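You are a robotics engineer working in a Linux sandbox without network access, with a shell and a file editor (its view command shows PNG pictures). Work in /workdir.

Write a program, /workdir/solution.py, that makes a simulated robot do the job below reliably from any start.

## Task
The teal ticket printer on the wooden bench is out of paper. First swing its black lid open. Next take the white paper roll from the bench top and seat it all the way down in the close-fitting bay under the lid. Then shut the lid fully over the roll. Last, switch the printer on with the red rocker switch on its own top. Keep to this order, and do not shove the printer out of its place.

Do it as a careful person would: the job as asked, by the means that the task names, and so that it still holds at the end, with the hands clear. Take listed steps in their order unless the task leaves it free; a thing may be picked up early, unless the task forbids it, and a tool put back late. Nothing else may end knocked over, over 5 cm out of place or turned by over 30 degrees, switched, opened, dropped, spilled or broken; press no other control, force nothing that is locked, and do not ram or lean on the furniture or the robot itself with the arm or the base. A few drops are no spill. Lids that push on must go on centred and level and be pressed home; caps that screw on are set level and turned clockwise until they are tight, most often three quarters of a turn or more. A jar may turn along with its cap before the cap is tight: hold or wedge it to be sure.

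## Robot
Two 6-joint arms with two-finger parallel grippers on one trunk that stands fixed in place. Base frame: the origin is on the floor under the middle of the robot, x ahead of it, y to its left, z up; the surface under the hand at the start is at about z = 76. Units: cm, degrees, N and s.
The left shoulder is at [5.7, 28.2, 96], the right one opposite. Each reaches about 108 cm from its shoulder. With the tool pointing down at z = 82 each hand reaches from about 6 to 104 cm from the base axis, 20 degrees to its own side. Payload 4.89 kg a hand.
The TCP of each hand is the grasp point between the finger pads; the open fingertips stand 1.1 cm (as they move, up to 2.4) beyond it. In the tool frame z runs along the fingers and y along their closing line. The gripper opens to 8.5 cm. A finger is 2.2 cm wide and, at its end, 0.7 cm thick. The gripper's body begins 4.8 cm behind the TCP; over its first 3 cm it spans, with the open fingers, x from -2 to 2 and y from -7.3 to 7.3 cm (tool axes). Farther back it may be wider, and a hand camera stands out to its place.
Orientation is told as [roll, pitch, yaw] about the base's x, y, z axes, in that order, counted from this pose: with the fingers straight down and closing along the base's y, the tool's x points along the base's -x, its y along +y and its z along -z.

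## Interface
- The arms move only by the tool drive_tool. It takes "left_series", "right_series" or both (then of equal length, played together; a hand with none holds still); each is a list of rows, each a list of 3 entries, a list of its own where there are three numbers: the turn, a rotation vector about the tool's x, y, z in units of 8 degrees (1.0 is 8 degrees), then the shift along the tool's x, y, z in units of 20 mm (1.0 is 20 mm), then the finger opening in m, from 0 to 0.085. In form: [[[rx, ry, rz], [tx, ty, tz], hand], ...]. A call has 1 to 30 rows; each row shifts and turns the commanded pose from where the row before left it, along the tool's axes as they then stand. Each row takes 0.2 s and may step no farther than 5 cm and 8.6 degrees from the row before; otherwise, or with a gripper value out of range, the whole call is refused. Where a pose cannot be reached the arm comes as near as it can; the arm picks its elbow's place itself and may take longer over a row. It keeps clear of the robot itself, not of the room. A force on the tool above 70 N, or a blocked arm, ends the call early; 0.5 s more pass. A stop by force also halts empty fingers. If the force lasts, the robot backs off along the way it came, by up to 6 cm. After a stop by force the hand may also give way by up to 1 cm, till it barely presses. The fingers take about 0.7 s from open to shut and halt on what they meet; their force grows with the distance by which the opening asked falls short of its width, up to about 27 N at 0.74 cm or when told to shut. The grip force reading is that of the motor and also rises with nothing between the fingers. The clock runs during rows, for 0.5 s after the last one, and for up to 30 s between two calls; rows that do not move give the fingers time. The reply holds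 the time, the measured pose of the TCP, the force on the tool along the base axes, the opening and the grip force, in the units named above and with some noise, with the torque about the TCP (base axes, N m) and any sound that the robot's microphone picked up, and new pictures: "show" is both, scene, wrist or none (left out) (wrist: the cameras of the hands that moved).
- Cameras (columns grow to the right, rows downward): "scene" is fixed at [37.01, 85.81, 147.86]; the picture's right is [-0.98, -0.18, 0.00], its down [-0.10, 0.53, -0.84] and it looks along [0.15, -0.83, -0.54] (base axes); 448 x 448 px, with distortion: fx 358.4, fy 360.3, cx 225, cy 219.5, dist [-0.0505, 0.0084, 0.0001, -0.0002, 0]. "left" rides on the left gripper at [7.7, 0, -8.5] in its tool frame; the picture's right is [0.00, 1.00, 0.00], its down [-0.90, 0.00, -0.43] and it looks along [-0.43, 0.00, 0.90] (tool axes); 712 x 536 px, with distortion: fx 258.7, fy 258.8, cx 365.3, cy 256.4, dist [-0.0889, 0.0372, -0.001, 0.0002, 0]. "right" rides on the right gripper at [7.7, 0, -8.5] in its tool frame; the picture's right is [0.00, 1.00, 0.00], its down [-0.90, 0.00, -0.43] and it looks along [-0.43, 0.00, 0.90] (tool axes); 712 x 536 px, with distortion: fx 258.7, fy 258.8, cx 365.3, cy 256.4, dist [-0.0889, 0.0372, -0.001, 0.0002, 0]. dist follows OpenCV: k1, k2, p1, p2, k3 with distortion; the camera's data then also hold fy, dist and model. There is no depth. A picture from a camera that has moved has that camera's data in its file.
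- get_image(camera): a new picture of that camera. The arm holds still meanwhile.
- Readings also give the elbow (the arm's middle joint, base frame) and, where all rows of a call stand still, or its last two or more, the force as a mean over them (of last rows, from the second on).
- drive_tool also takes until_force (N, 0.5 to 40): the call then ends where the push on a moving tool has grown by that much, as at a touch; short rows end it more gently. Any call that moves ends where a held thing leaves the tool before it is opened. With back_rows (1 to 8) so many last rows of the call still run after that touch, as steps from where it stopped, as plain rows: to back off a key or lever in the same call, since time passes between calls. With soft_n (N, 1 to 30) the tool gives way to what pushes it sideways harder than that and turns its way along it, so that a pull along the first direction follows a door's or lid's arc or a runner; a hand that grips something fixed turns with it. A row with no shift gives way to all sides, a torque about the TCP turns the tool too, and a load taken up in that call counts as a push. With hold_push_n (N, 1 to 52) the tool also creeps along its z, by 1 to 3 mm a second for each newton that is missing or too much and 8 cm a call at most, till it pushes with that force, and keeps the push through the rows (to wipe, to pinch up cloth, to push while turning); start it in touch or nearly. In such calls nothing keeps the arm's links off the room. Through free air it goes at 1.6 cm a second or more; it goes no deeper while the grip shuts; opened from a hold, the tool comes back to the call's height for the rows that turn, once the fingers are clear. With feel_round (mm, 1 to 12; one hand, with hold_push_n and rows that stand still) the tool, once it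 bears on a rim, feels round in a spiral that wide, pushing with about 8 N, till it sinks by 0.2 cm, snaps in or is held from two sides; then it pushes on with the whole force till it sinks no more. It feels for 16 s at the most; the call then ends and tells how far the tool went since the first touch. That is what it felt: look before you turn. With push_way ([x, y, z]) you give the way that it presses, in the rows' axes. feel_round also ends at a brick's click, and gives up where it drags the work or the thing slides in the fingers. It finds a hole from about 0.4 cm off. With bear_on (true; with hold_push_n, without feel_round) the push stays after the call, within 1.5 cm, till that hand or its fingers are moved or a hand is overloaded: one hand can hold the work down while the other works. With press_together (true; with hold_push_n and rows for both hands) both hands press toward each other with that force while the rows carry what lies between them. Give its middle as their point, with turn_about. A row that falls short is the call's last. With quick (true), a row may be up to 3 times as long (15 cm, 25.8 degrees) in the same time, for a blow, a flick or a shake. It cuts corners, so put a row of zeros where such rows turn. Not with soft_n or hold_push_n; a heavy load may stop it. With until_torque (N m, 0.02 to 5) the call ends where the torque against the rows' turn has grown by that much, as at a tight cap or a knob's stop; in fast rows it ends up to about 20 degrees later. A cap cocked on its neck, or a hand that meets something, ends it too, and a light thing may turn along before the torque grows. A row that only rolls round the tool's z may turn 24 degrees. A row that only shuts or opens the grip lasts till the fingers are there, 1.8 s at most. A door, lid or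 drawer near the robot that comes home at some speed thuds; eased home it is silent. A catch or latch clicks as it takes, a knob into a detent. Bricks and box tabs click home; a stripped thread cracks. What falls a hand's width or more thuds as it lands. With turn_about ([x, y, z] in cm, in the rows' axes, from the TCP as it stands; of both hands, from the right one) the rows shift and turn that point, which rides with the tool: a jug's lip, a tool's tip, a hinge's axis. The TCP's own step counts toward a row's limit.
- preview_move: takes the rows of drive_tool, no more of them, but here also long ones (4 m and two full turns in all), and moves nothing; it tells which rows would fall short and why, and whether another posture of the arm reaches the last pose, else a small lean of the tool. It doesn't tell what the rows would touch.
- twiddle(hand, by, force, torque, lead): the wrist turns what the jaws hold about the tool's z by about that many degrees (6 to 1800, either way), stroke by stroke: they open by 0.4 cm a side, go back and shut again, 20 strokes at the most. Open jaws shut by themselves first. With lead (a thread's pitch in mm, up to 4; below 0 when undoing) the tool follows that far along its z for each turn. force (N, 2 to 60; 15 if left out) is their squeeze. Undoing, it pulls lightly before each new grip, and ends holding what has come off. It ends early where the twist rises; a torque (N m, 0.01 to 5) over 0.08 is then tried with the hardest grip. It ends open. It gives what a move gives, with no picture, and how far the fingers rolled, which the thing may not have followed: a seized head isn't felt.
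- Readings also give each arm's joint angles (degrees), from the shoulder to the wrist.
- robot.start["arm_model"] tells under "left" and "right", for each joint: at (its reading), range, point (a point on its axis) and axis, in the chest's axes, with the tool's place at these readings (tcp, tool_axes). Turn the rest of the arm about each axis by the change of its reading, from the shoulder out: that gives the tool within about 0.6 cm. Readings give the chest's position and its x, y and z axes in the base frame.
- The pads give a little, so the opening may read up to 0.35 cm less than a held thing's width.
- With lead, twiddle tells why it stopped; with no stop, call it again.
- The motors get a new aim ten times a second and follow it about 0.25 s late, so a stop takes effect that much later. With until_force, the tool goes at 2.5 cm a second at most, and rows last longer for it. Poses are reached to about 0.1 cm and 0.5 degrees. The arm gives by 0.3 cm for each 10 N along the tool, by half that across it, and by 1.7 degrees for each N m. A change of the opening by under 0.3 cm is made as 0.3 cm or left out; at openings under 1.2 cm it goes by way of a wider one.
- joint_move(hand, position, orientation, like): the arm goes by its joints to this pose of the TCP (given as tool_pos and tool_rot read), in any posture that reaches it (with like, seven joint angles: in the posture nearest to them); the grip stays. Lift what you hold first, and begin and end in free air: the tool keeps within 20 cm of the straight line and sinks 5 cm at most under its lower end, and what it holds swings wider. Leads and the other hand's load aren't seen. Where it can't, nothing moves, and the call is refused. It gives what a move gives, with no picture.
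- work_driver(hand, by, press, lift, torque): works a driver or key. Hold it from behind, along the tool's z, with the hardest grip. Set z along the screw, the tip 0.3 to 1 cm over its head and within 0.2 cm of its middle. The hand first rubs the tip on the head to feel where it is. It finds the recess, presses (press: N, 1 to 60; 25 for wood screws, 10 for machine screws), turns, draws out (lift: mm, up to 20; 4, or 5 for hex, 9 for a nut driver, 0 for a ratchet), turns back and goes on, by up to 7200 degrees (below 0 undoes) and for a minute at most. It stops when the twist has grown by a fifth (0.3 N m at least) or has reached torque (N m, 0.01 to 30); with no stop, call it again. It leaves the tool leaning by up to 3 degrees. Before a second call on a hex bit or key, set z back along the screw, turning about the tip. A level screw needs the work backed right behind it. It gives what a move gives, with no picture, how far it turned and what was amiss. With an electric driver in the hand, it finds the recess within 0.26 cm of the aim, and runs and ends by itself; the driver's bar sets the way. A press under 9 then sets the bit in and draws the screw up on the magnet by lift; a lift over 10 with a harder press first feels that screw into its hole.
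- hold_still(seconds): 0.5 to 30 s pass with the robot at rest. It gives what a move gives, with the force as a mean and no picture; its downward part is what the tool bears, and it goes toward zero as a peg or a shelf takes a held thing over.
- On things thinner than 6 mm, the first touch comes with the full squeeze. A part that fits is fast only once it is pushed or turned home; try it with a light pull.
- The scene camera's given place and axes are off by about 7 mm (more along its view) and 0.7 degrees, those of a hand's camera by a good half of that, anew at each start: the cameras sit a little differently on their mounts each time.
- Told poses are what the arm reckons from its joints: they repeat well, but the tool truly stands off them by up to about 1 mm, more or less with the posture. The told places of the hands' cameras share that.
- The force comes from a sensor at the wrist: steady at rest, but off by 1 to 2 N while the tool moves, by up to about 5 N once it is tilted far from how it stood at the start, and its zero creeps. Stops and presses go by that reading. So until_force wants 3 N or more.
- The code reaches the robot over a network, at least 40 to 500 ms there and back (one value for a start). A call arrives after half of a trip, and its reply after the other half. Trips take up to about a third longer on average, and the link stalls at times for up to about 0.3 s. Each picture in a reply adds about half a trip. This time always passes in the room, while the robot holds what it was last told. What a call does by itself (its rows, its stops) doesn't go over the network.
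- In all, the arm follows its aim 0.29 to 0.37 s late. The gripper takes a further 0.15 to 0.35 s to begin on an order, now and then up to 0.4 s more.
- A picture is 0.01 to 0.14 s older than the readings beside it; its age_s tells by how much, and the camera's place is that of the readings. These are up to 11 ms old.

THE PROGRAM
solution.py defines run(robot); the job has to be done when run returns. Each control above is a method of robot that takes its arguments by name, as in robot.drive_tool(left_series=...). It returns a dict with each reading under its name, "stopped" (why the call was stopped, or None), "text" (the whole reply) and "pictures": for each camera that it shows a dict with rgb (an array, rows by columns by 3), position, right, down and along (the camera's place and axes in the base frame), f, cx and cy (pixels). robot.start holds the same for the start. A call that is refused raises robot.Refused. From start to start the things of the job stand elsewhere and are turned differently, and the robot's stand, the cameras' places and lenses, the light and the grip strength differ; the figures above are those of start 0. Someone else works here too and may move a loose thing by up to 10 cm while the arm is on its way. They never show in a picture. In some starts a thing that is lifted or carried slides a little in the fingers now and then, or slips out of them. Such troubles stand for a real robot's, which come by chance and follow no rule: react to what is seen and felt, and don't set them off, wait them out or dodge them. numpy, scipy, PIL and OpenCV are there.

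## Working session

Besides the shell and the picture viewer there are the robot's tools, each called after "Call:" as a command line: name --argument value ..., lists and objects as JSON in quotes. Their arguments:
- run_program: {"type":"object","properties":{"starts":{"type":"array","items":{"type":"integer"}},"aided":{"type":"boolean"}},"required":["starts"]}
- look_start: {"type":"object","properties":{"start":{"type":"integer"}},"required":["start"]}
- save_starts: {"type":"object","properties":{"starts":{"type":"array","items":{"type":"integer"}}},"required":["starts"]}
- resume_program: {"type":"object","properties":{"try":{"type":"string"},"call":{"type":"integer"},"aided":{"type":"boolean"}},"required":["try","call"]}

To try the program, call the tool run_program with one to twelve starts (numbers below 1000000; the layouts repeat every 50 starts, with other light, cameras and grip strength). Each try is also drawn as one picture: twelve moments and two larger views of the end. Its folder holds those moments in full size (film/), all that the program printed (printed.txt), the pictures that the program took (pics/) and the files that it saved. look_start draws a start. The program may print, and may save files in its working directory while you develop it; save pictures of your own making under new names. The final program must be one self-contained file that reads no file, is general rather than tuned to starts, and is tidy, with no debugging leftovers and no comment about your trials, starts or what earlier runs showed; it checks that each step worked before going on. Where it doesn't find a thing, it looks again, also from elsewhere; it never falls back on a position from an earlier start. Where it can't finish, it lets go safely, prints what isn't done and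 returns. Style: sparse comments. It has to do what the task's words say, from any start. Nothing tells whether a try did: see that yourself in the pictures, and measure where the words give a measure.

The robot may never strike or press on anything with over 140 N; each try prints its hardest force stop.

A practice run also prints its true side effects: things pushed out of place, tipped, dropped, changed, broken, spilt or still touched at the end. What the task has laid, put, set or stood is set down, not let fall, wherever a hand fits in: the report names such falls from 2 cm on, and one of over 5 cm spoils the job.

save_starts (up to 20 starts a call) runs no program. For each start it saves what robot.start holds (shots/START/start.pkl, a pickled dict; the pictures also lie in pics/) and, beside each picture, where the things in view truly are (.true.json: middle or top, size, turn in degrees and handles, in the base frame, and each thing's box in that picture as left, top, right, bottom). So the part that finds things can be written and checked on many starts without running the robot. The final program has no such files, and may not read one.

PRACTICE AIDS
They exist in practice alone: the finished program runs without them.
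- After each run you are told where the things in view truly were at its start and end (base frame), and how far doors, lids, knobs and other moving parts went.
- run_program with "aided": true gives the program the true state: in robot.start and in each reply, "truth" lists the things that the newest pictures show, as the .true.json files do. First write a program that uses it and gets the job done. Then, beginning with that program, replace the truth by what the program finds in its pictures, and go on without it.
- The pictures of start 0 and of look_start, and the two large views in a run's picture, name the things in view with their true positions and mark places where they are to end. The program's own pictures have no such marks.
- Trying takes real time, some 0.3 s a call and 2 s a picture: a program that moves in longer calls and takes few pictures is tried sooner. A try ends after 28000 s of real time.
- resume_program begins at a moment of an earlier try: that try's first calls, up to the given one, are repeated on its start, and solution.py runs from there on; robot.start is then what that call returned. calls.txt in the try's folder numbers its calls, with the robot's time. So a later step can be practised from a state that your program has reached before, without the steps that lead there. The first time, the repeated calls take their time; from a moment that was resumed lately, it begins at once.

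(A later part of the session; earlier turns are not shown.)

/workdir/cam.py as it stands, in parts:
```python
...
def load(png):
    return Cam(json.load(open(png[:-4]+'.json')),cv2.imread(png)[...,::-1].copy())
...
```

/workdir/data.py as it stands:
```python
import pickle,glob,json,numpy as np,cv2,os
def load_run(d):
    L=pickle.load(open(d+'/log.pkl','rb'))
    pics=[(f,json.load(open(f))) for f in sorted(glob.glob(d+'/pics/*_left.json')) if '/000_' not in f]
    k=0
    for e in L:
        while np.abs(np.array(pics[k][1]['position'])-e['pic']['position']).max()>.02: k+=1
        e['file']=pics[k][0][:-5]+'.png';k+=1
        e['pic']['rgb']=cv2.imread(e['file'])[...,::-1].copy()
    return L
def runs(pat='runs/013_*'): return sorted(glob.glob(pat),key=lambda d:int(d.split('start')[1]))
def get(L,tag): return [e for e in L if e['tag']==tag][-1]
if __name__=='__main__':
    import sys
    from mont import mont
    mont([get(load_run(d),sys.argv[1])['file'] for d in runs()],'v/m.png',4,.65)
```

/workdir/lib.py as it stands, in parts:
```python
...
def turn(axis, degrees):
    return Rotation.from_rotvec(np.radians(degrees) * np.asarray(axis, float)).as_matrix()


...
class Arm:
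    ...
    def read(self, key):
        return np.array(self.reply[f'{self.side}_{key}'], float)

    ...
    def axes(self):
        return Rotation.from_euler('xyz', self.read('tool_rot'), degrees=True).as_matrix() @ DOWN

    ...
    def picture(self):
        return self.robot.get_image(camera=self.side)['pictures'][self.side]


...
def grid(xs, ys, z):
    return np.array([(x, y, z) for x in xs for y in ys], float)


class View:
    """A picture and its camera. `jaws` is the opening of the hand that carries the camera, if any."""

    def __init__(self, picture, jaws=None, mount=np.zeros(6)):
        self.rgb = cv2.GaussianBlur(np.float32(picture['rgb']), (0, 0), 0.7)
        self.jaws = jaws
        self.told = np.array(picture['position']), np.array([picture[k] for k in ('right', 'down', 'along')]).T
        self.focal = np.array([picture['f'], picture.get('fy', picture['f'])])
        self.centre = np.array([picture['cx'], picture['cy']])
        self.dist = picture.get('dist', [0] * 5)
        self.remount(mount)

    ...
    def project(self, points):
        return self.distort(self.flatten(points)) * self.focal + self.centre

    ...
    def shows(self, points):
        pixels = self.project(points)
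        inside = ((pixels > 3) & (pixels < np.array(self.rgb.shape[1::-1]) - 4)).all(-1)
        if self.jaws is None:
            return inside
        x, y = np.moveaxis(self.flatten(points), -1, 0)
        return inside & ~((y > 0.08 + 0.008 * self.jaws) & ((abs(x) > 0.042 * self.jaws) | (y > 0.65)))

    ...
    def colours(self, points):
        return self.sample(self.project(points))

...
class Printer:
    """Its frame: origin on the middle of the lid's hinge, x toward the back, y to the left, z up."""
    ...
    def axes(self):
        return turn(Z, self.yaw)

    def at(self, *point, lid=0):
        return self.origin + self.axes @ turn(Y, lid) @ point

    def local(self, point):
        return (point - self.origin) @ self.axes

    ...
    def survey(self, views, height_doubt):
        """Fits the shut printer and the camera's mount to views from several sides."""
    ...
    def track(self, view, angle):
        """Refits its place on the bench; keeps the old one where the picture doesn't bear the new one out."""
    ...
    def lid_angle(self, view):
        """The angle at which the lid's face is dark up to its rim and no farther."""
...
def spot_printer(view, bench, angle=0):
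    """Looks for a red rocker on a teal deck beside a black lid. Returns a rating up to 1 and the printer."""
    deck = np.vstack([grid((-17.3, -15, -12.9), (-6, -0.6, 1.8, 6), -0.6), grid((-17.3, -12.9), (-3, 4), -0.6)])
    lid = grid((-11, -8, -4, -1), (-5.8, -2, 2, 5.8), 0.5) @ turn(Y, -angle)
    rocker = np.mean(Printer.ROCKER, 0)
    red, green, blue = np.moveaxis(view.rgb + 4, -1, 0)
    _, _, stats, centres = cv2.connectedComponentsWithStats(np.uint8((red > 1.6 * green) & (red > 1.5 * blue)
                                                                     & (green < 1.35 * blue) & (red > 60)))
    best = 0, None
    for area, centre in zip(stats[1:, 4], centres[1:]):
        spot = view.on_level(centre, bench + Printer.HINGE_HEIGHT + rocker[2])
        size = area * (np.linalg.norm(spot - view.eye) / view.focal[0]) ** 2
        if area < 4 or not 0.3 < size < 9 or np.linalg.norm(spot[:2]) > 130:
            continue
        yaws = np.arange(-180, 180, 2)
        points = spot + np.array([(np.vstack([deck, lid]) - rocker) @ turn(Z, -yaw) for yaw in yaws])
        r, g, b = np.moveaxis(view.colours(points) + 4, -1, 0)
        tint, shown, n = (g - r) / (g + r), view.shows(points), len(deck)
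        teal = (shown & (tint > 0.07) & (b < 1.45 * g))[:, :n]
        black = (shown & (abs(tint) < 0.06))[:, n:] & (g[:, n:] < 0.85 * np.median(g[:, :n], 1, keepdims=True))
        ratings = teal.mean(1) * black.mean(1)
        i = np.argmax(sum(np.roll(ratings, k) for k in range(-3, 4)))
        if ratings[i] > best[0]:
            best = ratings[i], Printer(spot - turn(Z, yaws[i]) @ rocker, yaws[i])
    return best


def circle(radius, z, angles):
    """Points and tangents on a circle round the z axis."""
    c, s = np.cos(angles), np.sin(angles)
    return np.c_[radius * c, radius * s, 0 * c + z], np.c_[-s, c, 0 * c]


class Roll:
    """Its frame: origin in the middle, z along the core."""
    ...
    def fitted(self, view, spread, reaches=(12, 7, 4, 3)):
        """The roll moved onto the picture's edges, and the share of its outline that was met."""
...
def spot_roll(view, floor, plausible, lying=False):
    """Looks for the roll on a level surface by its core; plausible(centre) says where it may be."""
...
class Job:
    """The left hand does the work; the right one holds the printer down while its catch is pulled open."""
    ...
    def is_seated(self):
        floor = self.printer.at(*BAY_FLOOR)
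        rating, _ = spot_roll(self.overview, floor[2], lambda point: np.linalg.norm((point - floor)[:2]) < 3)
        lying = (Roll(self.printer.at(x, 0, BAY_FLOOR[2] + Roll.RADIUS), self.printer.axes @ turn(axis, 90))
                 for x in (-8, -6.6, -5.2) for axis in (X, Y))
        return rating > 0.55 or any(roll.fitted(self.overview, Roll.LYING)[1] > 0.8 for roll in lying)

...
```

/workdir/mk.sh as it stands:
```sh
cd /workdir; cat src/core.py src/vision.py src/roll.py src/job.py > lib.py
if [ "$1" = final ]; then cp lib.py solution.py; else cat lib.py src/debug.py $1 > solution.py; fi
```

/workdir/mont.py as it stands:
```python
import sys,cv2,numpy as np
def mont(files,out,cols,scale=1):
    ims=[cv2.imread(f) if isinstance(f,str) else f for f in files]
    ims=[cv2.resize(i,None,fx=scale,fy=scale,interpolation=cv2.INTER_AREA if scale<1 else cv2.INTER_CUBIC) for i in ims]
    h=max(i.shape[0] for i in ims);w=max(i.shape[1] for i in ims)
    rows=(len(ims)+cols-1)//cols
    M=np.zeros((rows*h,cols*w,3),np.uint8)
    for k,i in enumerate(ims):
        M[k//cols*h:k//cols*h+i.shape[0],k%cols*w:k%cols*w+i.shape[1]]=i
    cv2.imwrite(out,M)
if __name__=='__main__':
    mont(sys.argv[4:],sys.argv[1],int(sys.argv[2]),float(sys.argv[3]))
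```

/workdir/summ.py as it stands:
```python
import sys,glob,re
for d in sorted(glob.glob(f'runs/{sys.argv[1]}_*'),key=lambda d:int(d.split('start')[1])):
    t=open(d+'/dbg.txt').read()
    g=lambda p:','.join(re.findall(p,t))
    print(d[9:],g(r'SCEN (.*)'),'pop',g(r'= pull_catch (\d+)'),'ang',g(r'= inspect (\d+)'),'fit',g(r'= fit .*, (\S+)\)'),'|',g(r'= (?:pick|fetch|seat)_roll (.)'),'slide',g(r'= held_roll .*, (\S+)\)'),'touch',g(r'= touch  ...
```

```bash
cd /workdir && for s in 77 80; do sed "s/{.*//" runs/016_start$s/dbg.txt | cut -c1-190 | head -24; echo; done; python summ.py 016; python -c "
from data import *
from mont import mont
a=load_run('runs/016_start77');b=load_run('runs/016_start80')
mont([e['file'] for e in a[:3]]+[e['file'] for e in b[:3]],'v/m.png',3,.6)"
```

```text
SCEN move2
MOVE [-4.23  8.85  0.  ]
= spot_printer (0.19, Printer[99.43 12.03 85.4 ] 14.00) 
= spot_printer (0, None) 
= spot_printer (0.28, Printer[99.12  9.53 85.4 ] 10.00) 
= spot_printer (0.25, Printer[99.42 12.58 85.4 ] 16.00) 
  l 2.2 views_around<find_printer p=[50.01, 19.94, 109.94] F=[0.1, -0.5, 0.2] w=8.53 e=[ 0.01 -0.06 -0.06]   
PIC 0 views_around<find_printer 
= spot_printer (0.19, Printer[98.62  6.81 85.4 ] 0.00) 
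  l 6.0 views_around<find_printer p=[45.0, 10.02, 110.06] F=[0.1, 0.1, -0.5] w=8.53 e=[-0.    0.02  0.06]   
PIC 1 views_around<find_printer 
= spot_printer (0, None) 
  l 9.8 views_around<find_printer p=[69.98, 15.06, 112.0] F=[-0.3, -0.4, -0.3] w=8.53 e=[-0.02  0.06  0.  ]   
PIC 2 views_around<find_printer 
= spot_printer (0.21, Printer[99.47  9.56 85.4 ] 10.00) 
  l 13.7 views_around<find_printer p=[42.18, -18.2, 111.91] F=[0.0, -0.2, -0.8] w=8.53 e=[ 0.18 -0.2  -0.09]   
PIC 3 views_around<find_printer 
= spot_printer (0, None) 
  l 15.8 views_around<find_printer p=[52.28, -16.25, 112.25] F=[-7.0, 2.0, 1.0] w=8.53 e=[0. 0. 0.]  stopped in row 6 (right hand): the force on the tool passed its limit at 102 N (the readi
  l 17.4 jaws<let_go p=[52.27, -16.24, 112.02] F=[-9.9, 0.5, 0.9] w=8.53 e=[-0.01  0.01 -0.23]   ['stops so far: 1, the hardest at 102 N']
  r 18.9 jaws<let_go p=[54.52, -19.59, 116.31] F=[10.1, -1.4, -1.1] w=8.48 e=[ 1.91 -0.21  0.33]   ['stops so far: 1, the hardest at 102 N']

SCEN lay
= spot_printer (0.94, Printer[94.98 22.34 85.4 ] 16.00) 
  l 2.7 measure_printer<find_printer p=[78.66, 17.65, 96.38] F=[0.2, -0.5, 0.1] w=8.51 e=[ 0.02 -0.01 -0.02]   
PIC 0 measure_printer<find_printer 
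= spot_printer (0, None) 
= measure_printer False 
= spot_printer (0, None) 
= spot_printer (0, None) 
= spot_printer (0.81, Printer[94.96 22.35 85.4 ] 16.00) 
  l 4.4 measure_printer<find_printer p=[78.55, 17.64, 96.42] F=[0.7, -0.1, 0.4] w=8.51 e=[-0.06 -0.02  0.02]   
PIC 1 measure_printer<find_printer 
= spot_printer (0, None) 
= measure_printer False 
  l 7.3 views_around<find_printer p=[50.04, 20.21, 110.07] F=[0.5, -0.2, 0.2] w=8.51 e=[0.04 0.21 0.07]   
PIC 2 views_around<find_printer 
= spot_printer (0, None) 
  l 11.0 views_around<find_printer p=[45.06, 10.0, 110.06] F=[0.0, -0.3, -0.1] w=8.51 e=[0.06 0.   0.06]   
PIC 3 views_around<find_printer 
= spot_printer (0, None) 
  l 14.5 views_around<find_printer p=[69.99, 15.03, 112.06] F=[0.4, -0.6, 0.4] w=8.51 e=[-0.01  0.03  0.06]   
PIC 4 views_around<find_printer 
= spot_printer (0, None) 
  l 18.0 views_around<find_printer p=[41.95, -17.98, 111.98] F=[0.8, -0.7, 0.7] w=8.51 e=[-0.05  0.02 -0.02]   
PIC 5 views_around<find_printer 

start77 move2 pop  ang  fit  |  slide  touch  F  |  stopped in row 6 (right hand): the force on the tool passed its lim 
start78 move2 pop 4 ang 97,97,99,8,1 fit 1.00,1.00,0.90,0.91,0.93 | F,T,T,T slide 0.00,-0.01 touch 0.35,0.40,0.01,-0.02,0.12,-0.11 F 6,9,12,16,6,9 |   
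start79 drop2 pop 4 ang 97,98,100,8,1 fit 0.30,1.00,0.99,0.99,1.00,0.99,0.98 | T,T,F,T,T,T slide -0.05,0.07,0.00 touch 0.45,0.40,0.01,0.03,0.12,-0.13 F 6,9,12,6,9 |   
start80 lay pop  ang  fit  |  slide  touch  F  |   
start81 drop2 pop 3 ang 97,97,8,3 fit 0.30,0.89,0.90,0.96 | T,T,F slide -0.01 touch 0.28,0.40,0.00,-0.00,0.11,-0.08 F 6,9,12,6 |   
start82 move2 pop 4 ang 98,98,8,2 fit 1.00,1.00,0.20,1.00,1.00,0.96 | T,T,T slide 0.02,0.01 touch 0.39,0.40,-0.01,-0.00,0.10,-0.13 F 6,9,6 |   
```

View /workdir/v/m.png

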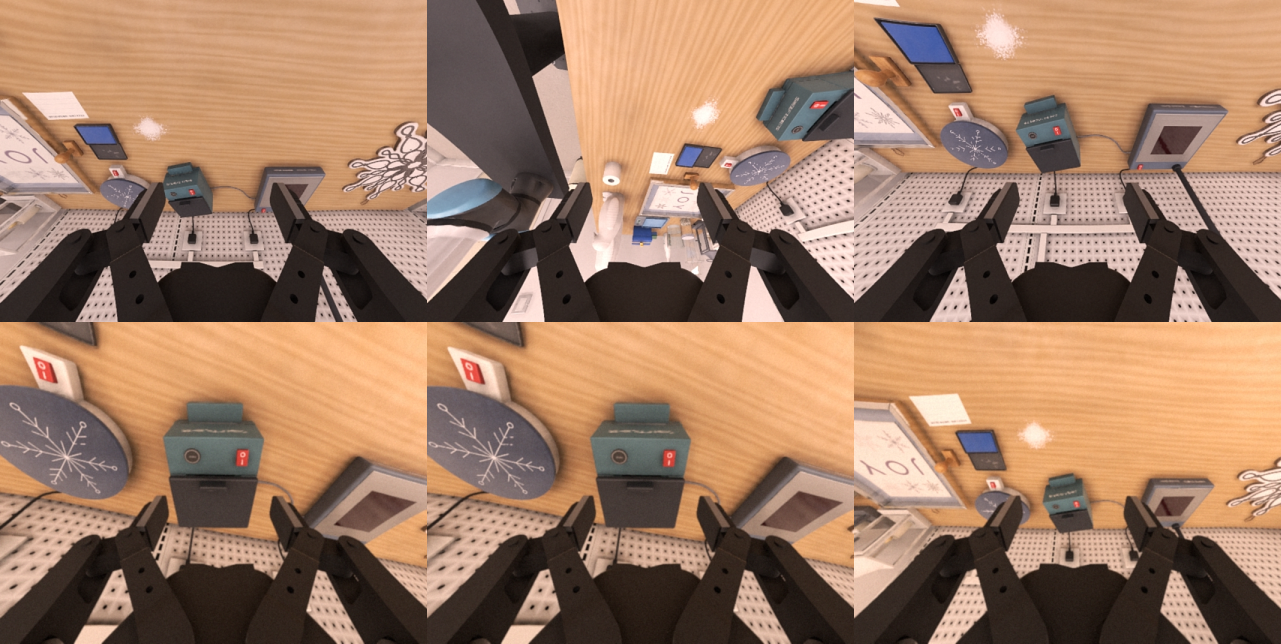

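Call:
save_starts --starts '[77,80,100,101,102,103,104,105,106,107,108,109,110,111,112,113,114,115,116,117]'

```text
shots/77: start.pkl, pics/000_scene.true.json, pics/000_right.true.json, pics/000_left.true.json
shots/80: start.pkl, pics/000_scene.true.json, pics/000_right.true.json, pics/000_left.true.json
shots/100: start.pkl, pics/000_scene.true.json, pics/000_right.true.json, pics/000_left.true.json
shots/101: start.pkl, pics/000_scene.true.json, pics/000_right.true.json, pics/000_left.true.json
shots/102: start.pkl, pics/000_scene.true.json, pics/000_right.true.json, pics/000_left.true.json
shots/103: start.pkl, pics/000_scene.true.json, pics/000_right.true.json, pics/000_left.true.json
shots/104: start.pkl, pics/000_scene.true.json, pics/000_right.true.json, pics/000_left.true.json
shots/105: start.pkl, pics/000_scene.true.json, pics/000_right.true.json, pics/000_left.true.json
shots/106: start.pkl, pics/000_scene.true.json, pics/000_right.true.json, pics/000_left.true.json
shots/107: start.pkl, pics/000_scene.true.json, pics/000_right.true.json, pics/000_left.true.json
shots/108: start.pkl, pics/000_scene.true.json, pics/000_right.true.json, pics/000_left.true.json
shots/109: start.pkl, pics/000_scene.true.json, pics/000_right.true.json, pics/000_left.true.json
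shots/110: start.pkl, pics/000_scene.true.json, pics/000_right.true.json, pics/000_left.true.json
shots/111: start.pkl, pics/000_scene.true.json, pics/000_right.true.json, pics/000_left.true.json
shots/112: start.pkl, pics/000_scene.true.json, pics/000_right.true.json, pics/000_left.true.json
shots/113: start.pkl, pics/000_scene.true.json, pics/000_right.true.json, pics/000_left.true.json
shots/114: start.pkl, pics/000_scene.true.json, pics/000_right.true.json, pics/000_left.true.json
shots/115: start.pkl, pics/000_scene.true.json, pics/000_right.true.json, pics/000_left.true.json
shots/116: start.pkl, pics/000_scene.true.json, pics/000_right.true.json, pics/000_left.true.json
shots/117: start.pkl, pics/000_scene.true.json, pics/000_right.true.json, pics/000_left.true.json
```

Call:
save_starts --starts '[118,119,120,121,122,123,124,125,126,127,128,129,130,131,132,133,134,135,136,137]'

```text
shots/118: start.pkl, pics/000_scene.true.json, pics/000_right.true.json, pics/000_left.true.json
shots/119: start.pkl, pics/000_scene.true.json, pics/000_right.true.json, pics/000_left.true.json
shots/120: start.pkl, pics/000_scene.true.json, pics/000_right.true.json, pics/000_left.true.json
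shots/121: start.pkl, pics/000_scene.true.json, pics/000_right.true.json, pics/000_left.true.json
shots/122: start.pkl, pics/000_scene.true.json, pics/000_right.true.json, pics/000_left.true.json
shots/123: start.pkl, pics/000_scene.true.json, pics/000_right.true.json, pics/000_left.true.json
shots/124: start.pkl, pics/000_scene.true.json, pics/000_right.true.json, pics/000_left.true.json
shots/125: start.pkl, pics/000_scene.true.json, pics/000_right.true.json, pics/000_left.true.json
shots/126: start.pkl, pics/000_scene.true.json, pics/000_right.true.json, pics/000_left.true.json
shots/127: start.pkl, pics/000_scene.true.json, pics/000_right.true.json, pics/000_left.true.json
shots/128: start.pkl, pics/000_scene.true.json, pics/000_right.true.json, pics/000_left.true.json
shots/129: start.pkl, pics/000_scene.true.json, pics/000_right.true.json, pics/000_left.true.json
shots/130: start.pkl, pics/000_scene.true.json, pics/000_right.true.json, pics/000_left.true.json
shots/131: start.pkl, pics/000_scene.true.json, pics/000_right.true.json, pics/000_left.true.json
shots/132: start.pkl, pics/000_scene.true.json, pics/000_right.true.json, pics/000_left.true.json
shots/133: start.pkl, pics/000_scene.true.json, pics/000_right.true.json, pics/000_left.true.json
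shots/134: start.pkl, pics/000_scene.true.json, pics/000_right.true.json, pics/000_left.true.json
shots/135: start.pkl, pics/000_scene.true.json, pics/000_right.true.json, pics/000_left.true.json
shots/136: start.pkl, pics/000_scene.true.json, pics/000_right.true.json, pics/000_left.true.json
shots/137: start.pkl, pics/000_scene.true.json, pics/000_right.true.json, pics/000_left.true.json
```

Call:
save_starts --starts '[138,139,150,151,152,153,154,155,156,157,158,159,160,161,162,163,164,165,166,167]'

```text
shots/138: start.pkl, pics/000_scene.true.json, pics/000_right.true.json, pics/000_left.true.json
shots/139: start.pkl, pics/000_scene.true.json, pics/000_right.true.json, pics/000_left.true.json
shots/150: start.pkl, pics/000_scene.true.json, pics/000_right.true.json, pics/000_left.true.json
shots/151: start.pkl, pics/000_scene.true.json, pics/000_right.true.json, pics/000_left.true.json
shots/152: start.pkl, pics/000_scene.true.json, pics/000_right.true.json, pics/000_left.true.json
shots/153: start.pkl, pics/000_scene.true.json, pics/000_right.true.json, pics/000_left.true.json
shots/154: start.pkl, pics/000_scene.true.json, pics/000_right.true.json, pics/000_left.true.json
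shots/155: start.pkl, pics/000_scene.true.json, pics/000_right.true.json, pics/000_left.true.json
shots/156: start.pkl, pics/000_scene.true.json, pics/000_right.true.json, pics/000_left.true.json
shots/157: start.pkl, pics/000_scene.true.json, pics/000_right.true.json, pics/000_left.true.json
shots/158: start.pkl, pics/000_scene.true.json, pics/000_right.true.json, pics/000_left.true.json
shots/159: start.pkl, pics/000_scene.true.json, pics/000_right.true.json, pics/000_left.true.json
shots/160: start.pkl, pics/000_scene.true.json, pics/000_right.true.json, pics/000_left.true.json
shots/161: start.pkl, pics/000_scene.true.json, pics/000_right.true.json, pics/000_left.true.json
shots/162: start.pkl, pics/000_scene.true.json, pics/000_right.true.json, pics/000_left.true.json
shots/163: start.pkl, pics/000_scene.true.json, pics/000_right.true.json, pics/000_left.true.json
shots/164: start.pkl, pics/000_scene.true.json, pics/000_right.true.json, pics/000_left.true.json
shots/165: start.pkl, pics/000_scene.true.json, pics/000_right.true.json, pics/000_left.true.json
shots/166: start.pkl, pics/000_scene.true.json, pics/000_right.true.json, pics/000_left.true.json
shots/167: start.pkl, pics/000_scene.true.json, pics/000_right.true.json, pics/000_left.true.json
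```

```bash
cd /workdir && cat > shots.py <<'E'
import pickle,json,glob,numpy as np
def shots():
    for s in sorted(int(d[6:]) for d in glob.glob('shots/*')):
        st=pickle.load(open(f'shots/{s}/start.pkl','rb'))
        T={t['name']:t for f in glob.glob(f'shots/{s}/pics/*.true.json') for t in json.load(open(f))['things']}
        yield s,st,T
HINGE={}
for s,st,T in shots():
    if 'printer lid' in T: HINGE[s%50]=np.array(T['printer lid']['pivot'])
E
cat > t_col.py <<'E'
from lib import *
from shots import *
from data import *
np.set_printoptions(precision=2,suppress=True,linewidth=200)
P=[];S=[]
deck = np.vstack([grid((-17.3, -15, -12.9), (-6, -0.6, 1.8, 6), -0.6)]);lid = grid((-9, -6, -3), (-4, 0, 4), 0.5)
def add(v,pr,name):
    f=lambda p:pr.origin+np.array(p)@pr.axes.T
    if not v.shows(f(deck)).all() or not v.shows(f(lid)).all(): return
    d=np.median(v.colours(f(deck)),0);l=np.median(v.colours(f(lid)),0);w=np.median(v.colours(f(grid((-30,-27),(6,10,14),-9.4))),0)
    S.append((name,d,l,w))
for s,st,T in shots():
    P.append([*st['left_tool_pos'],*st['right_tool_pos'],*st['left_tool_rot'],*st['right_tool_rot']])
    if s%50 not in HINGE: continue
    for k,p in st['pictures'].items():
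        if 'printer lid' in [t['name'] for t in json.load(open(f'shots/{s}/pics/000_{k}.true.json'))['things']]: add(View(p,None if k=='scene' else 8.5),Printer(HINGE[s%50],15),f'{s}{k[0]}')
for d in runs('runs/01[3-6]_*'):
    L=load_run(d);s=int(d.split('start')[1]);add(View(L[0]['pic'],8.5),Printer(HINGE[s%50],15),f'{s}A')
P=np.array(P);print(P.min(0),P.max(0))
import matplotlib;matplotlib.use('Agg')
E
sed -i '$d' t_col.py; cat >> t_col.py <<'E'
im=np.full((500,1000,3),255,np.uint8)
ch=lambda c:(np.log((c[1]+4)/(c[0]+4)),np.log((c[2]+4)/(c[1]+4)))
px=lambda c,o=0:(int(250+o+300*c[0]),int(250-300*c[1]))
for o in(0,500):
  for k in np.arange(-.8,.81,.2): cv2.line(im,px((k,-.8),o),px((k,.8),o),(0,0,0) if abs(k)<.01 else (220,220,220));cv2.line(im,px((-.8,k),o),px((.8,k),o),(0,0,0) if abs(k)<.01 else (220,220,220))
for n,d,l,w in S:
    cv2.circle(im,px(ch(d)),2,(160,140,0),-1);cv2.circle(im,px(ch(l)),2,(0,0,0),-1);cv2.circle(im,px(ch(w)),2,(0,120,255),-1)
    cv2.circle(im,px((ch(d)[0]-ch(l)[0],np.log((d[1]+4)/(l[1]+4))/2),500),2,(0,0,255) if n[-1]=='A' else (255,0,0),-1)
cv2.imwrite('v/m.png',im);print(len(S))
for n,d,l,w in S:
    if n in('77A','80A','2A','55A'): print(n,d,l,w)
print('wood g',np.percentile([w[1] for n,d,l,w in S],[0,5,50,95,100]),'deck g',np.percentile([d[1] for n,d,l,w in S],[0,5,50,95,100]))
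E
python t_col.py
```

```text
[ 43.53  15.54 110.59  44.73 -32.05 110.5   -0.2   -0.1   -0.1   -0.1   -0.1   -0.2 ] [ 63.43  49.09 121.35  65.69  -5.06 121.53   0.1    0.1    0.2    0.1    0.1    0.2 ]
159
2A [ 78.78 103.86 116.63] [56.09 56.57 61.56] [199.55 169.62 134.56]
55A [ 78.91 101.61 117.12] [55.78 54.91 61.45] [204.64 173.05 147.02]
80A [ 95.38 103.77  99.81] [68.56 57.93 53.1 ] [245.02 180.48 123.8 ]
wood g [102.75 137.3  160.41 190.7  214.02] deck g [ 69.41  88.29 111.86 145.39 164.82]
```

View /workdir/v/m.png

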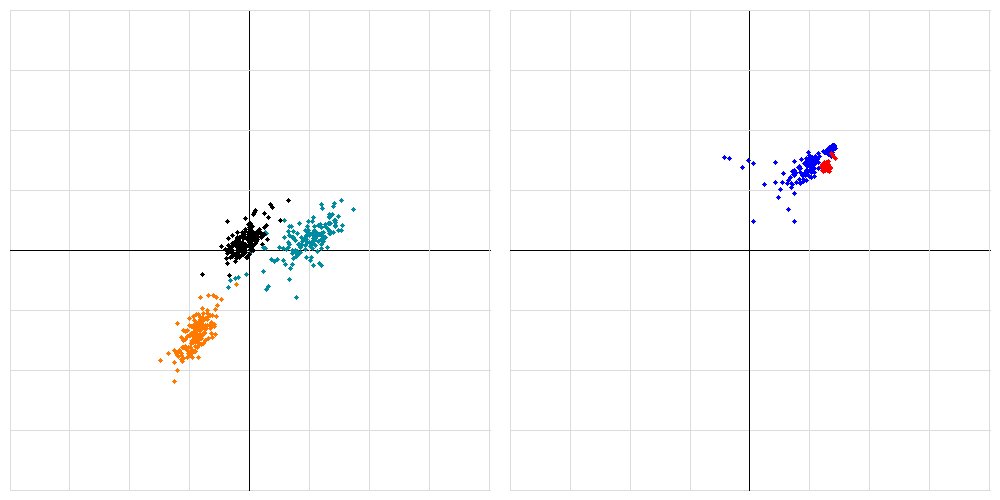

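```bash
cd /workdir && python - <<'E'
s=open('src/vision.py').read()
s=s.replace('''class View:
''','''def balanced(rgb):
    """Takes out the camera's colour cast, going by the bench's wood: the warmest of what fills a picture."""
    pixels = rgb[::4, ::4].reshape(-1, 3) + 4
    pixels = pixels[pixels[:, 1] > 0.5 * np.percentile(pixels[:, 1], 80)]
    warmth = pixels[:, 0] / pixels[:, 2]
    low, high = np.percentile(warmth, (75, 95))
    wood = np.median(pixels[(warmth >= low) & (warmth <= high)], 0)
    return rgb * np.float32(np.clip(wood[1] / wood * [1.2, 1, 0.74], 0.75, 1.3))


class View:
''',1).replace("self.rgb = cv2.GaussianBlur(np.float32(picture['rgb']), (0, 0), 0.7)","self.rgb = balanced(cv2.GaussianBlur(np.float32(picture['rgb']), (0, 0), 0.7))")
open('src/vision.py','w').write(s)
E
sh mk.sh; python t_col.py; cat > t_spot.py <<'E'
from lib import *
from shots import *
from data import *
ok=lambda p:5<p[0]<115 and abs(p[1])<80
none=[];bad=[];best=[];rbest=[];rf=[];pf=[]
for s,st,T in shots():
    b=0;rb=0
    for k,p in st['pictures'].items():
        v=View(p,None if k=='scene' else 8.5);r,pr=spot_printer(v,76)
        if pr and s%50 in HINGE:
            e=np.linalg.norm(pr.at(-15,4,0)-Printer(HINGE[s%50],15).at(-15,4,0))
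            if e<5 and abs(pr.yaw-15)<15: b=max(b,r)
            else: pf.append((round(r,2),f'{s}{k[0]}',round(e),pr.yaw))
        r,ro=spot_roll(v,76,ok)
        if ro and 'ticket roll' in T:
            if np.linalg.norm(ro.centre-T['ticket roll']['centre'])<5: rb=max(rb,r)
            else: rf.append((round(r,2),f'{s}{k[0]}'))
    best.append((round(b,2),s));rbest.append((round(rb,2),s))
f=lambda L:' '.join(':'.join(str(x) for x in t) for t in L)
print('printer',f(sorted(best)[:16]),'\nfalse',f(sorted(pf)[::-1][:6]),'\nroll',f(sorted(rbest)[:10]),'\nfalse',f(sorted(rf)[::-1][:6]))
o=[]
for d in runs('runs/01[3-6]_*'):
    L=load_run(d);o+=[(round(spot_printer(View(e['pic'],8.5),76)[0],2),d[5:]+f'#{i}') for i,e in enumerate(L) if i==0 or e['tag'].startswith('views_around<find_p')]
print(f(sorted(o)[:16]))
E
python t_spot.py
```

```text
[ 43.53  15.54 110.59  44.73 -32.05 110.5   -0.2   -0.1   -0.1   -0.1   -0.1   -0.2 ] [ 63.43  49.09 121.35  65.69  -5.06 121.53   0.1    0.1    0.2    0.1    0.1    0.2 ]
159
2A [ 77.47 103.86 111.65] [55.15 56.57 58.93] [196.23 169.62 128.82]
55A [ 77.86 101.61 109.63] [55.04 54.91 57.52] [201.93 173.05 137.62]
80A [ 81.61 103.77 112.17] [58.66 57.93 59.67] [209.65 180.48 139.12]
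wood g [102.75 137.3  160.41 190.7  214.02] deck g [ 69.41  88.29 111.86 145.39 164.82]
printer 0:105 0:114 0.12:37 0.16:134 0.5:19 0.61:12 0.62:77 0.62:123 0.7:130 0.75:8 0.75:34 0.75:108 0.76:16 0.76:32 0.76:150 0.81:1 
false 0.12:8l:0:74.0 0.12:117l:1:112.0 0.06:150l:0:102.0 0.05:105l:1:152.0 0.04:114l:1:-66.0 0.03:39r:1:-64.0 
roll 0.6:134 0.81:167 0.82:117 0.86:2 0.86:33 0.86:122 0.87:1 0.88:108 0.89:133 0.91:39 
false 0.3:39r 0.21:157l 0.2:13l
0:016_start77#1 0:016_start77#3 0:016_start80#5 0.06:016_start80#3 0.64:016_start80#0 0.71:016_start77#0 0.71:016_start80#2 0.75:016_start80#4 0.82:016_start80#6 0.94:014_start19#0 0.94:015_start71#0 0.94:016_start77#2 1.0:013_start1#0 1.0:013_start11#0 1.0:013_start13#0 1.0:013_start20#0
```

View /workdir/v/m.png

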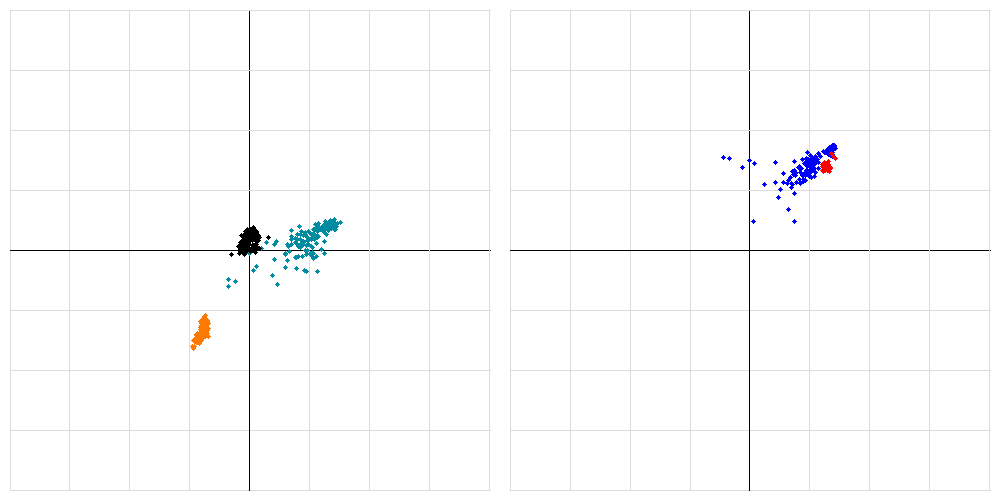

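```bash
cd /workdir && sed -i 's/teal = (shown \& (tint > 0.07)/teal = (shown \& (tint > 0.05)/' src/vision.py && sh mk.sh && python t_spot.py | cut -c1-260 && cat > t_stress.py <<'E'
from lib import *
from data import *
from shots import HINGE
import sys
rng=np.random.default_rng(0)
def spoil(p,gain,blur,noise):
    im=np.float32(p['rgb'])*gain
    if blur: im=cv2.GaussianBlur(im,(0,0),blur)
    return dict(p,rgb=np.uint8(np.clip(im+rng.normal(0,noise,im.shape),0,255)))
C={'plain':([1,1,1],0,0),'warm':([1.18,1,.85],0,0),'cold':([.85,1,1.18],0,0),'green':([.88,1.05,.88],0,0),'dark':([.55]*3,0,3),'bright':([1.35]*3,0,0),'blur':([1]*3,1.4,0),'grain':([.8]*3,0,9)}
D=runs('runs/015_*')
for name,c in C.items():
    R={}
    def rec(k,v): R.setdefault(k,[]).append(v)
    for d in D[::2] if name in('plain','warm','dark','blur') else D[1::2]:
        L=load_run(d);tp=Printer(HINGE[int(d.split('start')[1])%50]+[-.03,.02,0],15)
        V=[View(spoil(e['pic'],*c),e['width']) for e in L[:3]]
        r,pr=spot_printer(V[0],76);rec('spot',r)
        if r<.3: continue
        rec('surv',pr.survey(V,.5)[1]);pr.origin[2]=85.4;m,_=pr.survey(V,.01);rec('-err',-np.linalg.norm(pr.at(-12,0,0)-tp.at(-12,0,0)))
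        for e in L[3:]:
            v=View(spoil(e['pic'],*c),e['width'],m);T=e['truth']
            if e['tag'].startswith('inspect'):
                rec('track',pr.track(v,pr.lid_angle(v)[0]));a=pr.lid_angle(v)[0];t=T['printer lid']['now'];rec('-open' if t>50 else '-shut',-abs(a-t))
                if t>50:
                    j=Job.__new__(Job);j.printer=pr;j.overview=v;inb='ticket roll' in T and T['ticket roll']['centre'][0]>80
                    rec('seated',j.is_seated()==inb);rec('respot',spot_printer(v,76,99)[0])
                    if not inb: rec('-lying',-max(Roll(pr.at(x,0,-5),pr.axes@turn(ax,90)).fitted(v,Roll.LYING)[1] for x in(-8,-6.6,-5.2) for ax in(X,Y)))
            if e['tag'].startswith('pick'):
                cc=np.array(T['ticket roll']['centre']);ro,sh=Roll(cc+[.3,.2,0]).fitted(v,Roll.STANDING);rec('fit',sh);rec('-rerr',-np.linalg.norm((ro.centre-cc)[:2]));rec('rspot',spot_roll(v,76,lambda p:True)[0])
            if e['tag'].startswith('carry'):
                cc=np.array(T['ticket roll']['centre']);rec('held',Roll(cc+[.1,.2,.3]).fitted(v,Roll.LOOSE)[1])
    print(f'{name:6s}',' '.join(f'{k}={min(v):.2f}' for k,v in R.items()),flush=True)
E
python t_stress.py
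```

```text
printer 0:105 0:114 0.12:37 0.16:134 0.61:12 0.7:130 0.75:108 0.82:16 0.82:32 0.88:5 0.88:8 0.88:18 0.88:26 0.88:27 0.88:36 0.88:112 
false 0.16:130s:34:34.0 0.12:8l:0:74.0 0.12:117l:1:112.0 0.09:2r:31:28.0 0.09:161r:30:30.0 0.06:36l:0:158.0 
roll 0.6:134 0.81:167 0.82:117 0.86:2 0.86:33 0.86:122 0.87:1 0.88:108 0.89:133 0.91:39 
false 0.3:39r 0.21:157l 0.2:13l
0:016_start77#1 0:016_start77#3 0:016_start80#5 0.07:016_start80#3 0.59:016_start80#0 0.69:016_start80#4 0.71:016_start77#0 0.76:016_start80#2 0.82:016_start80#6 0.88:016_start77#2 0.94:014_start19#0 0.94:015_start71#0 1.0:013_start1#0 1.0:013_start11#0 1.0:01
plain  spot=1.00 surv=0.84 -err=-0.14 track=0.95 -open=-1.30 seated=1.00 respot=0.94 -lying=-0.60 fit=0.92 -rerr=-0.15 rspot=0.86 held=0.94 -shut=-6.50
warm   spot=1.00 surv=0.83 -err=-0.14 track=0.95 -open=-1.30 seated=1.00 respot=0.94 -lying=-0.61 fit=0.92 -rerr=-0.15 rspot=0.85 held=0.94 -shut=-6.50
cold   spot=0.94 surv=0.87 -err=-0.25 track=0.96 -open=-1.60 seated=1.00 respot=0.94 -lying=-0.79 fit=0.90 -rerr=-0.26 rspot=0.80 held=0.95 -shut=-6.50
green  spot=0.94 surv=0.88 -err=-0.25 track=0.96 -open=-1.60 seated=1.00 respot=0.94 -lying=-0.77 fit=0.91 -rerr=-0.29 rspot=0.83 held=0.95 -shut=-6.50
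dark   spot=0.94 surv=0.87 -err=-0.14 track=0.90 -open=-1.30 seated=1.00 respot=0.88 -lying=-0.62 fit=0.93 -rerr=-0.15 rspot=0.84 held=0.88 -shut=-6.50
bright spot=0.94 surv=0.88 -err=-0.23 track=0.96 -open=-1.60 seated=0.00 respot=0.77 -lying=-0.82 fit=0.84 -rerr=-0.21 rspot=0.75 held=0.88 -shut=-6.50
blur   spot=1.00 surv=0.86 -err=-0.15 track=0.87 -open=-1.00 seated=1.00 respot=0.94 -lying=-0.52 fit=0.89 -rerr=-0.15 rspot=0.85 held=0.85 -shut=-3.50
grain  spot=0.62 surv=0.56 -err=-0.57 track=0.98 -open=-1.60 seated=0.00 respot=0.33 -lying=-0.90 fit=0.53 -rerr=-0.60 rspot=0.82 held=0.76 -shut=-6.50
```

```bash
cd /workdir && cat > t_noise.py <<'E'
from lib import *
from shots import *
from data import *
N=[]
for s,st,T in shots():
    for k in('left','right','scene'):
        g=np.float32(st['pictures'][k]['rgb']);
        h=cv2.filter2D(g,-1,np.array([[1,-2,1],[-2,4,-2],[1,-2,1]],np.float32))/6
        N.append((round(float(np.median(abs(h))/.6745),2),round(float(np.percentile(g[...,1],80))),f'{s}{k[0]}'))
N.sort();print(N[:3],N[len(N)//2],N[-8:]);print(sorted(N,key=lambda n:n[1])[:5],sorted(N,key=lambda n:n[1])[-5:])
e=load_run('runs/016_start80')[0];v=View(e['pic'],8.5);r,pr=spot_printer(v,76);print(r,pr.origin,pr.yaw)
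deck = np.vstack([grid((-17.3, -15, -12.9), (-6, -0.6, 1.8, 6), -0.6), grid((-17.3, -12.9), (-3, 4), -0.6)]);lid = grid((-11, -8, -4, -1), (-5.8, -2, 2, 5.8), 0.5)
for p in(deck,lid):
    c=v.colours(pr.origin+p@pr.axes.T)+4;print(((c[:,1]-c[:,0])/(c[:,1]+c[:,0])).round(2),c[:,1].round())
im=np.uint8(np.clip(v.rgb,0,255))[...,::-1].copy()
for q in v.project(pr.origin+np.vstack([deck,lid])@pr.axes.T): cv2.circle(im,tuple(int(x) for x in q),1,(0,255,0),-1)
cv2.imwrite('v/m.png',cv2.resize(im[110:380,230:500],None,fx=2,fy=2))
E
python t_noise.py
```

```text
[(0.49, 138, '112r'), (0.49, 141, '13l'), (0.49, 144, '158r')] (0.74, 186, '103l') [(1.24, 209, '126s'), (1.48, 106, '119s'), (1.48, 156, '128s'), (1.48, 178, '106s'), (1.48, 183, '163s'), (1.48, 187, '24s'), (1.48, 194, '21s'), (1.73, 159, '135s')]
[(1.48, 106, '119s'), (0.74, 136, '162l'), (0.49, 138, '112r'), (0.74, 140, '165l'), (0.49, 141, '13l')] [(0.99, 215, '123s'), (0.74, 216, '125s'), (0.99, 230, '127l'), (0.99, 239, '134s'), (0.74, 255, '10r')]
0.5859375 [94.35287859 19.94302915 85.4       ] 12.0
[0.08 0.13 0.12 0.11 0.08 0.12 0.12 0.12 0.01 0.11 0.12 0.11 0.11 0.11
 0.12 0.13] [120. 124. 122. 120. 114. 108. 110. 116. 116.  94.  90.  97. 124. 118.
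 101.  91.]
[-0.08 -0.01 -0.01 -0.02 -0.09 -0.02  0.   -0.   -0.1  -0.01 -0.01 -0.02
 -0.04 -0.04 -0.09 -0.09] [ 84.  54.  37.  61. 126.  61.  65.  65. 151.  63.  61.  62. 112.  70.
  94. 133.]
```

View /workdir/v/m.png

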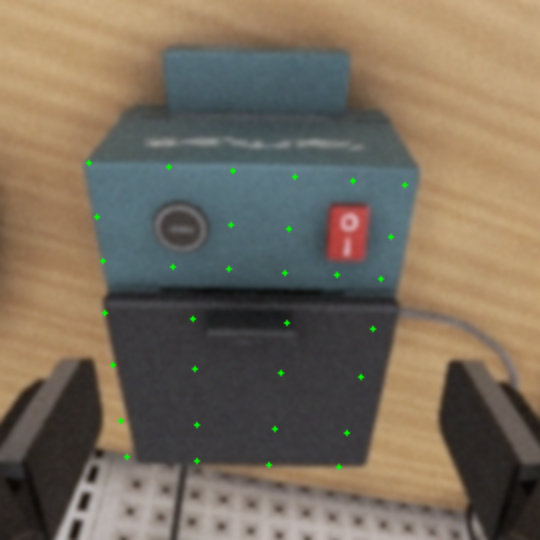

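```bash
cd /workdir && python - <<'E'
s=open('src/vision.py').read()
s=s.replace("grid((-17.3, -15, -12.9), (-6, -0.6, 1.8, 6), -0.6), grid((-17.3, -12.9), (-3, 4), -0.6)","grid((-17.1, -15, -13), (-5.6, -0.6, 1.8, 5.8), -0.6), grid((-17.1, -13), (-3, 4), -0.6)")
s=s.replace("grid((-11, -8, -4, -1), (-5.8, -2, 2, 5.8), 0.5)","grid((-10.5, -8, -5, -2), (-5.2, -2, 2, 5.2), 0.5)")
s=s.replace("""        i = np.argmax(sum(np.roll(ratings, k) for k in range(-3, 4)))
        if ratings[i] > best[0]:
            best = ratings[i], Printer(spot - turn(Z, yaws[i]) @ rocker, yaws[i])
""","""        if ratings.max() > best[0]:
            yaw = np.angle(ratings ** 4 @ np.exp(1j * np.radians(yaws)), deg=True)
            best = ratings.max(), Printer(spot - turn(Z, yaw) @ rocker, yaw)
""")
open('src/vision.py','w').write(s)
E
sh mk.sh; python t_spot.py | cut -c1-200; cat kin.py; python - <<'E'
from lib import *
from data import *
from shots import HINGE
np.set_printoptions(precision=2,suppress=True,linewidth=200)
o=[];w=[]
for d in runs('runs/01[3-6]_*'):
    s=int(d.split('start')[1]);L=load_run(d);tp=Printer(HINGE[s%50],15)
    if s!=77:
        r,pr=spot_printer(View(L[0]['pic'],8.5),76);o.append([*tp.local(pr.origin)[:2],pr.yaw-15])
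    for e in L:
        if (e['tag'].startswith('inspect') or e['tag']=='front') and e['truth']['printer lid']['now']>50:
            v=View(e['pic'],8.5);c=e['truth'].get('ticket roll',{'centre':[0,0,0]})['centre']
            f=lambda p:v.colours(tp.origin+p@tp.axes.T)
            deck=np.median(f(grid((-17,-13),(-1,0,1,2),-.6))[:,1]);mid=f(grid(np.arange(-10,-2.9,1),(-1.5,0,1.5),-1.8)).min(1)/deck
            if s==81 and c[0]>80: print('lying',np.sort(mid),e['file'])
            w.append((c[0]>80,mid.max(),np.percentile(mid,70)))
o=np.array(o);print(o.min(0),o.max(0));w=np.array(w);print('empty',w[w[:,0]==0].max(0),'full',w[w[:,0]==1].min(0))
import pickle
st=pickle.load(open('shots/77/start.pkl','rb'));print({k:(v if k!='joints' else [(j['point'],j['range']) for j in v]) for k,v in st['arm_model']['left'].items()} if isinstance(st['arm_model']['left'],dict) else st['arm_model']['left'])
E
```

```text
printer 0:105 0:114 0:134 0.2:37 0.7:12 0.81:130 0.88:8 0.88:13 0.88:17 0.88:32 0.88:123 0.88:150 0.88:166 0.88:167 0.94:1 0.94:2 
false 0.39:166l:1:30.930144163834214 0.16:134l:0:31.80249705964353 0.16:130s:34:42.686191289216076 0.16:129l:2:34.933332995001116 0.14:117l:1:114.2744578244017 0.13:114l:1:-5.9926259038561165 
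roll 0.6:134 0.81:167 0.82:117 0.86:2 0.86:33 0.86:122 0.87:1 0.88:108 0.89:133 0.91:39 
false 0.3:39r 0.21:157l 0.2:13l
0:016_start77#1 0:016_start77#3 0:016_start80#5 0.13:016_start80#3 0.88:016_start77#0 0.94:014_start19#0 0.94:015_start71#0 0.94:016_start80#2 0.94:016_start80#6 1.0:013_start1#0 1.0:013_start11#0 1.0
import numpy as np,pickle
from scipy.spatial.transform import Rotation as Rot
R0=np.diag([-1.,1,-1])
def rpy(r): return Rot.from_euler('xyz',r,degrees=True).as_matrix()@R0
def rot(ax,deg): 
    ax=np.asarray(ax,float);return Rot.from_rotvec(ax/np.linalg.norm(ax)*np.radians(deg)).as_matrix()
class Chain:
    def __init__(s,start,side):
        m=start['arm_model'][side]; s.idx=[0,1,3,4,5,6]
        c=np.array(start['chest position'])
        s.at=np.array(m['at'])[s.idx]; s.pt=np.array(m['point'])[s.idx]+c; s.ax=np.array(m['axis'])[s.idx]
        s.ax/=np.linalg.norm(s.ax,axis=1)[:,None]
        s.rng=np.array(m['range'])[s.idx]; s.tcp=np.array(m['tcp'])+c; s.R=np.array(m['tool_axes']).T
    def fk(s,q):
        R=np.eye(3);t=np.zeros(3);P=[];A=[]
        for i in range(6):
            P.append(R@s.pt[i]+t);A.append(R@s.ax[i])
            Q=rot(s.ax[i],q[i]-s.at[i]); t=t+R@(s.pt[i]-Q@s.pt[i]); R=R@Q
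        return R@s.tcp+t,R@s.R,np.array(P),np.array(A)
    def ik(s,p,R,q=None):
        q=s.at.copy() if q is None else np.array(q,float)
        for it in range(100):
            t,Q,P,A=s.fk(q)
            e=np.r_[p-t,30*Rot.from_matrix(R@Q.T).as_rotvec()]
            if np.linalg.norm(e)<.01: break
            J=np.vstack([np.cross(A,t-P).T,30*A.T])
            d=np.degrees(J.T@np.linalg.solve(J@J.T+2*np.eye(6),e))
            d*=min(1,15/np.abs(d).max())
            q=np.clip(q+d,s.rng[:,0],s.rng[:,1])
        return q,np.linalg.norm(e)
if __name__=='__main__':
    st=pickle.load(open('shots/0/start.pkl','rb'));C=Chain(st,'left')
    u=np.array([np.cos(np.radians(15)),np.sin(np.radians(15)),0]);v=np.array([-u[1],u[0],0]);z=np.array([0,0,1.])
    for piv in [(94.8,21.2,85.4),(99.8,11.2,85.4)]:
        piv=np.array(piv)
        for name,(a,b,c) in dict(tab=(-11.5,0,1.6),bay=(-6.6,0,-2),bayhi=(-6.6,0,8),tab45=(-7,0,9.3),top=(2.2,0,12.2),behind=(4.5,0,11)).items():
            o=f'{piv} {name:7s}'
            for lean in [0,10,20,30,40,50,60,75,90]:
                R=rot(z,15)@rot([0,1,0],-lean)@R0
                q,e=C.ik(piv+a*u+b*v+c*z,R)
                o+=f' {lean}:'+(f'{q[2]:3.0f}' if e<.05 else '  -')
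            print(o)
lying [0.28 0.29 0.3  0.31 0.32 0.32 0.56 0.6  0.6  0.99 1.07 1.15 1.22 1.24 1.74 1.8  1.81 1.83 1.86 1.87 1.87 1.88 1.89 1.91] runs/016_start81/pics/111_left.png
[-0.98 -1.06 -3.24] [ 0.17 -0.23 -0.89]
empty [0.   0.6  0.52] full [1.   1.6  1.59]
{'at': [7.31, 4.83, 0.0, 83.36, 88.1, 90.12, 7.4], 'range': [[-170.0, 170.0], [-95.0, 112.0], [0.0, 0.0], [2.0, 164.0], [-66.0, 273.0], [-170.0, 170.0], [-175.0, 175.0]], 'point': [[6.0, 42.0, 0.0], [4.24, 28.31, 0.0], [4.24, 28.31, 0.0], [9.46, 40.85, 42.35], [48.32, 35.86, 43.59], [46.71, 23.27, 43.59], [56.61, 22.02, 33.57]], 'axis': [[0.0, 0.0, -1.0], [0.1273, 0.9919, 0.0], [0.0, 0.0, 0.0], [0.1273, 0.9919, 0.0], [-0.1273, -0.9919, 0.0], [0.9919, -0.1273, -0.0015], [0.0013, -0.0023, 1.0]], 'slides': [False, False, False, False, False, False, False], 'tcp': [56.6, 22.05, 19.37], 'tool_axes': [[-1.0, -0.0016, 0.0013], [-0.0016, 1.0, 0.0023], [-0.0013, 0.0023, -1.0]]}
```

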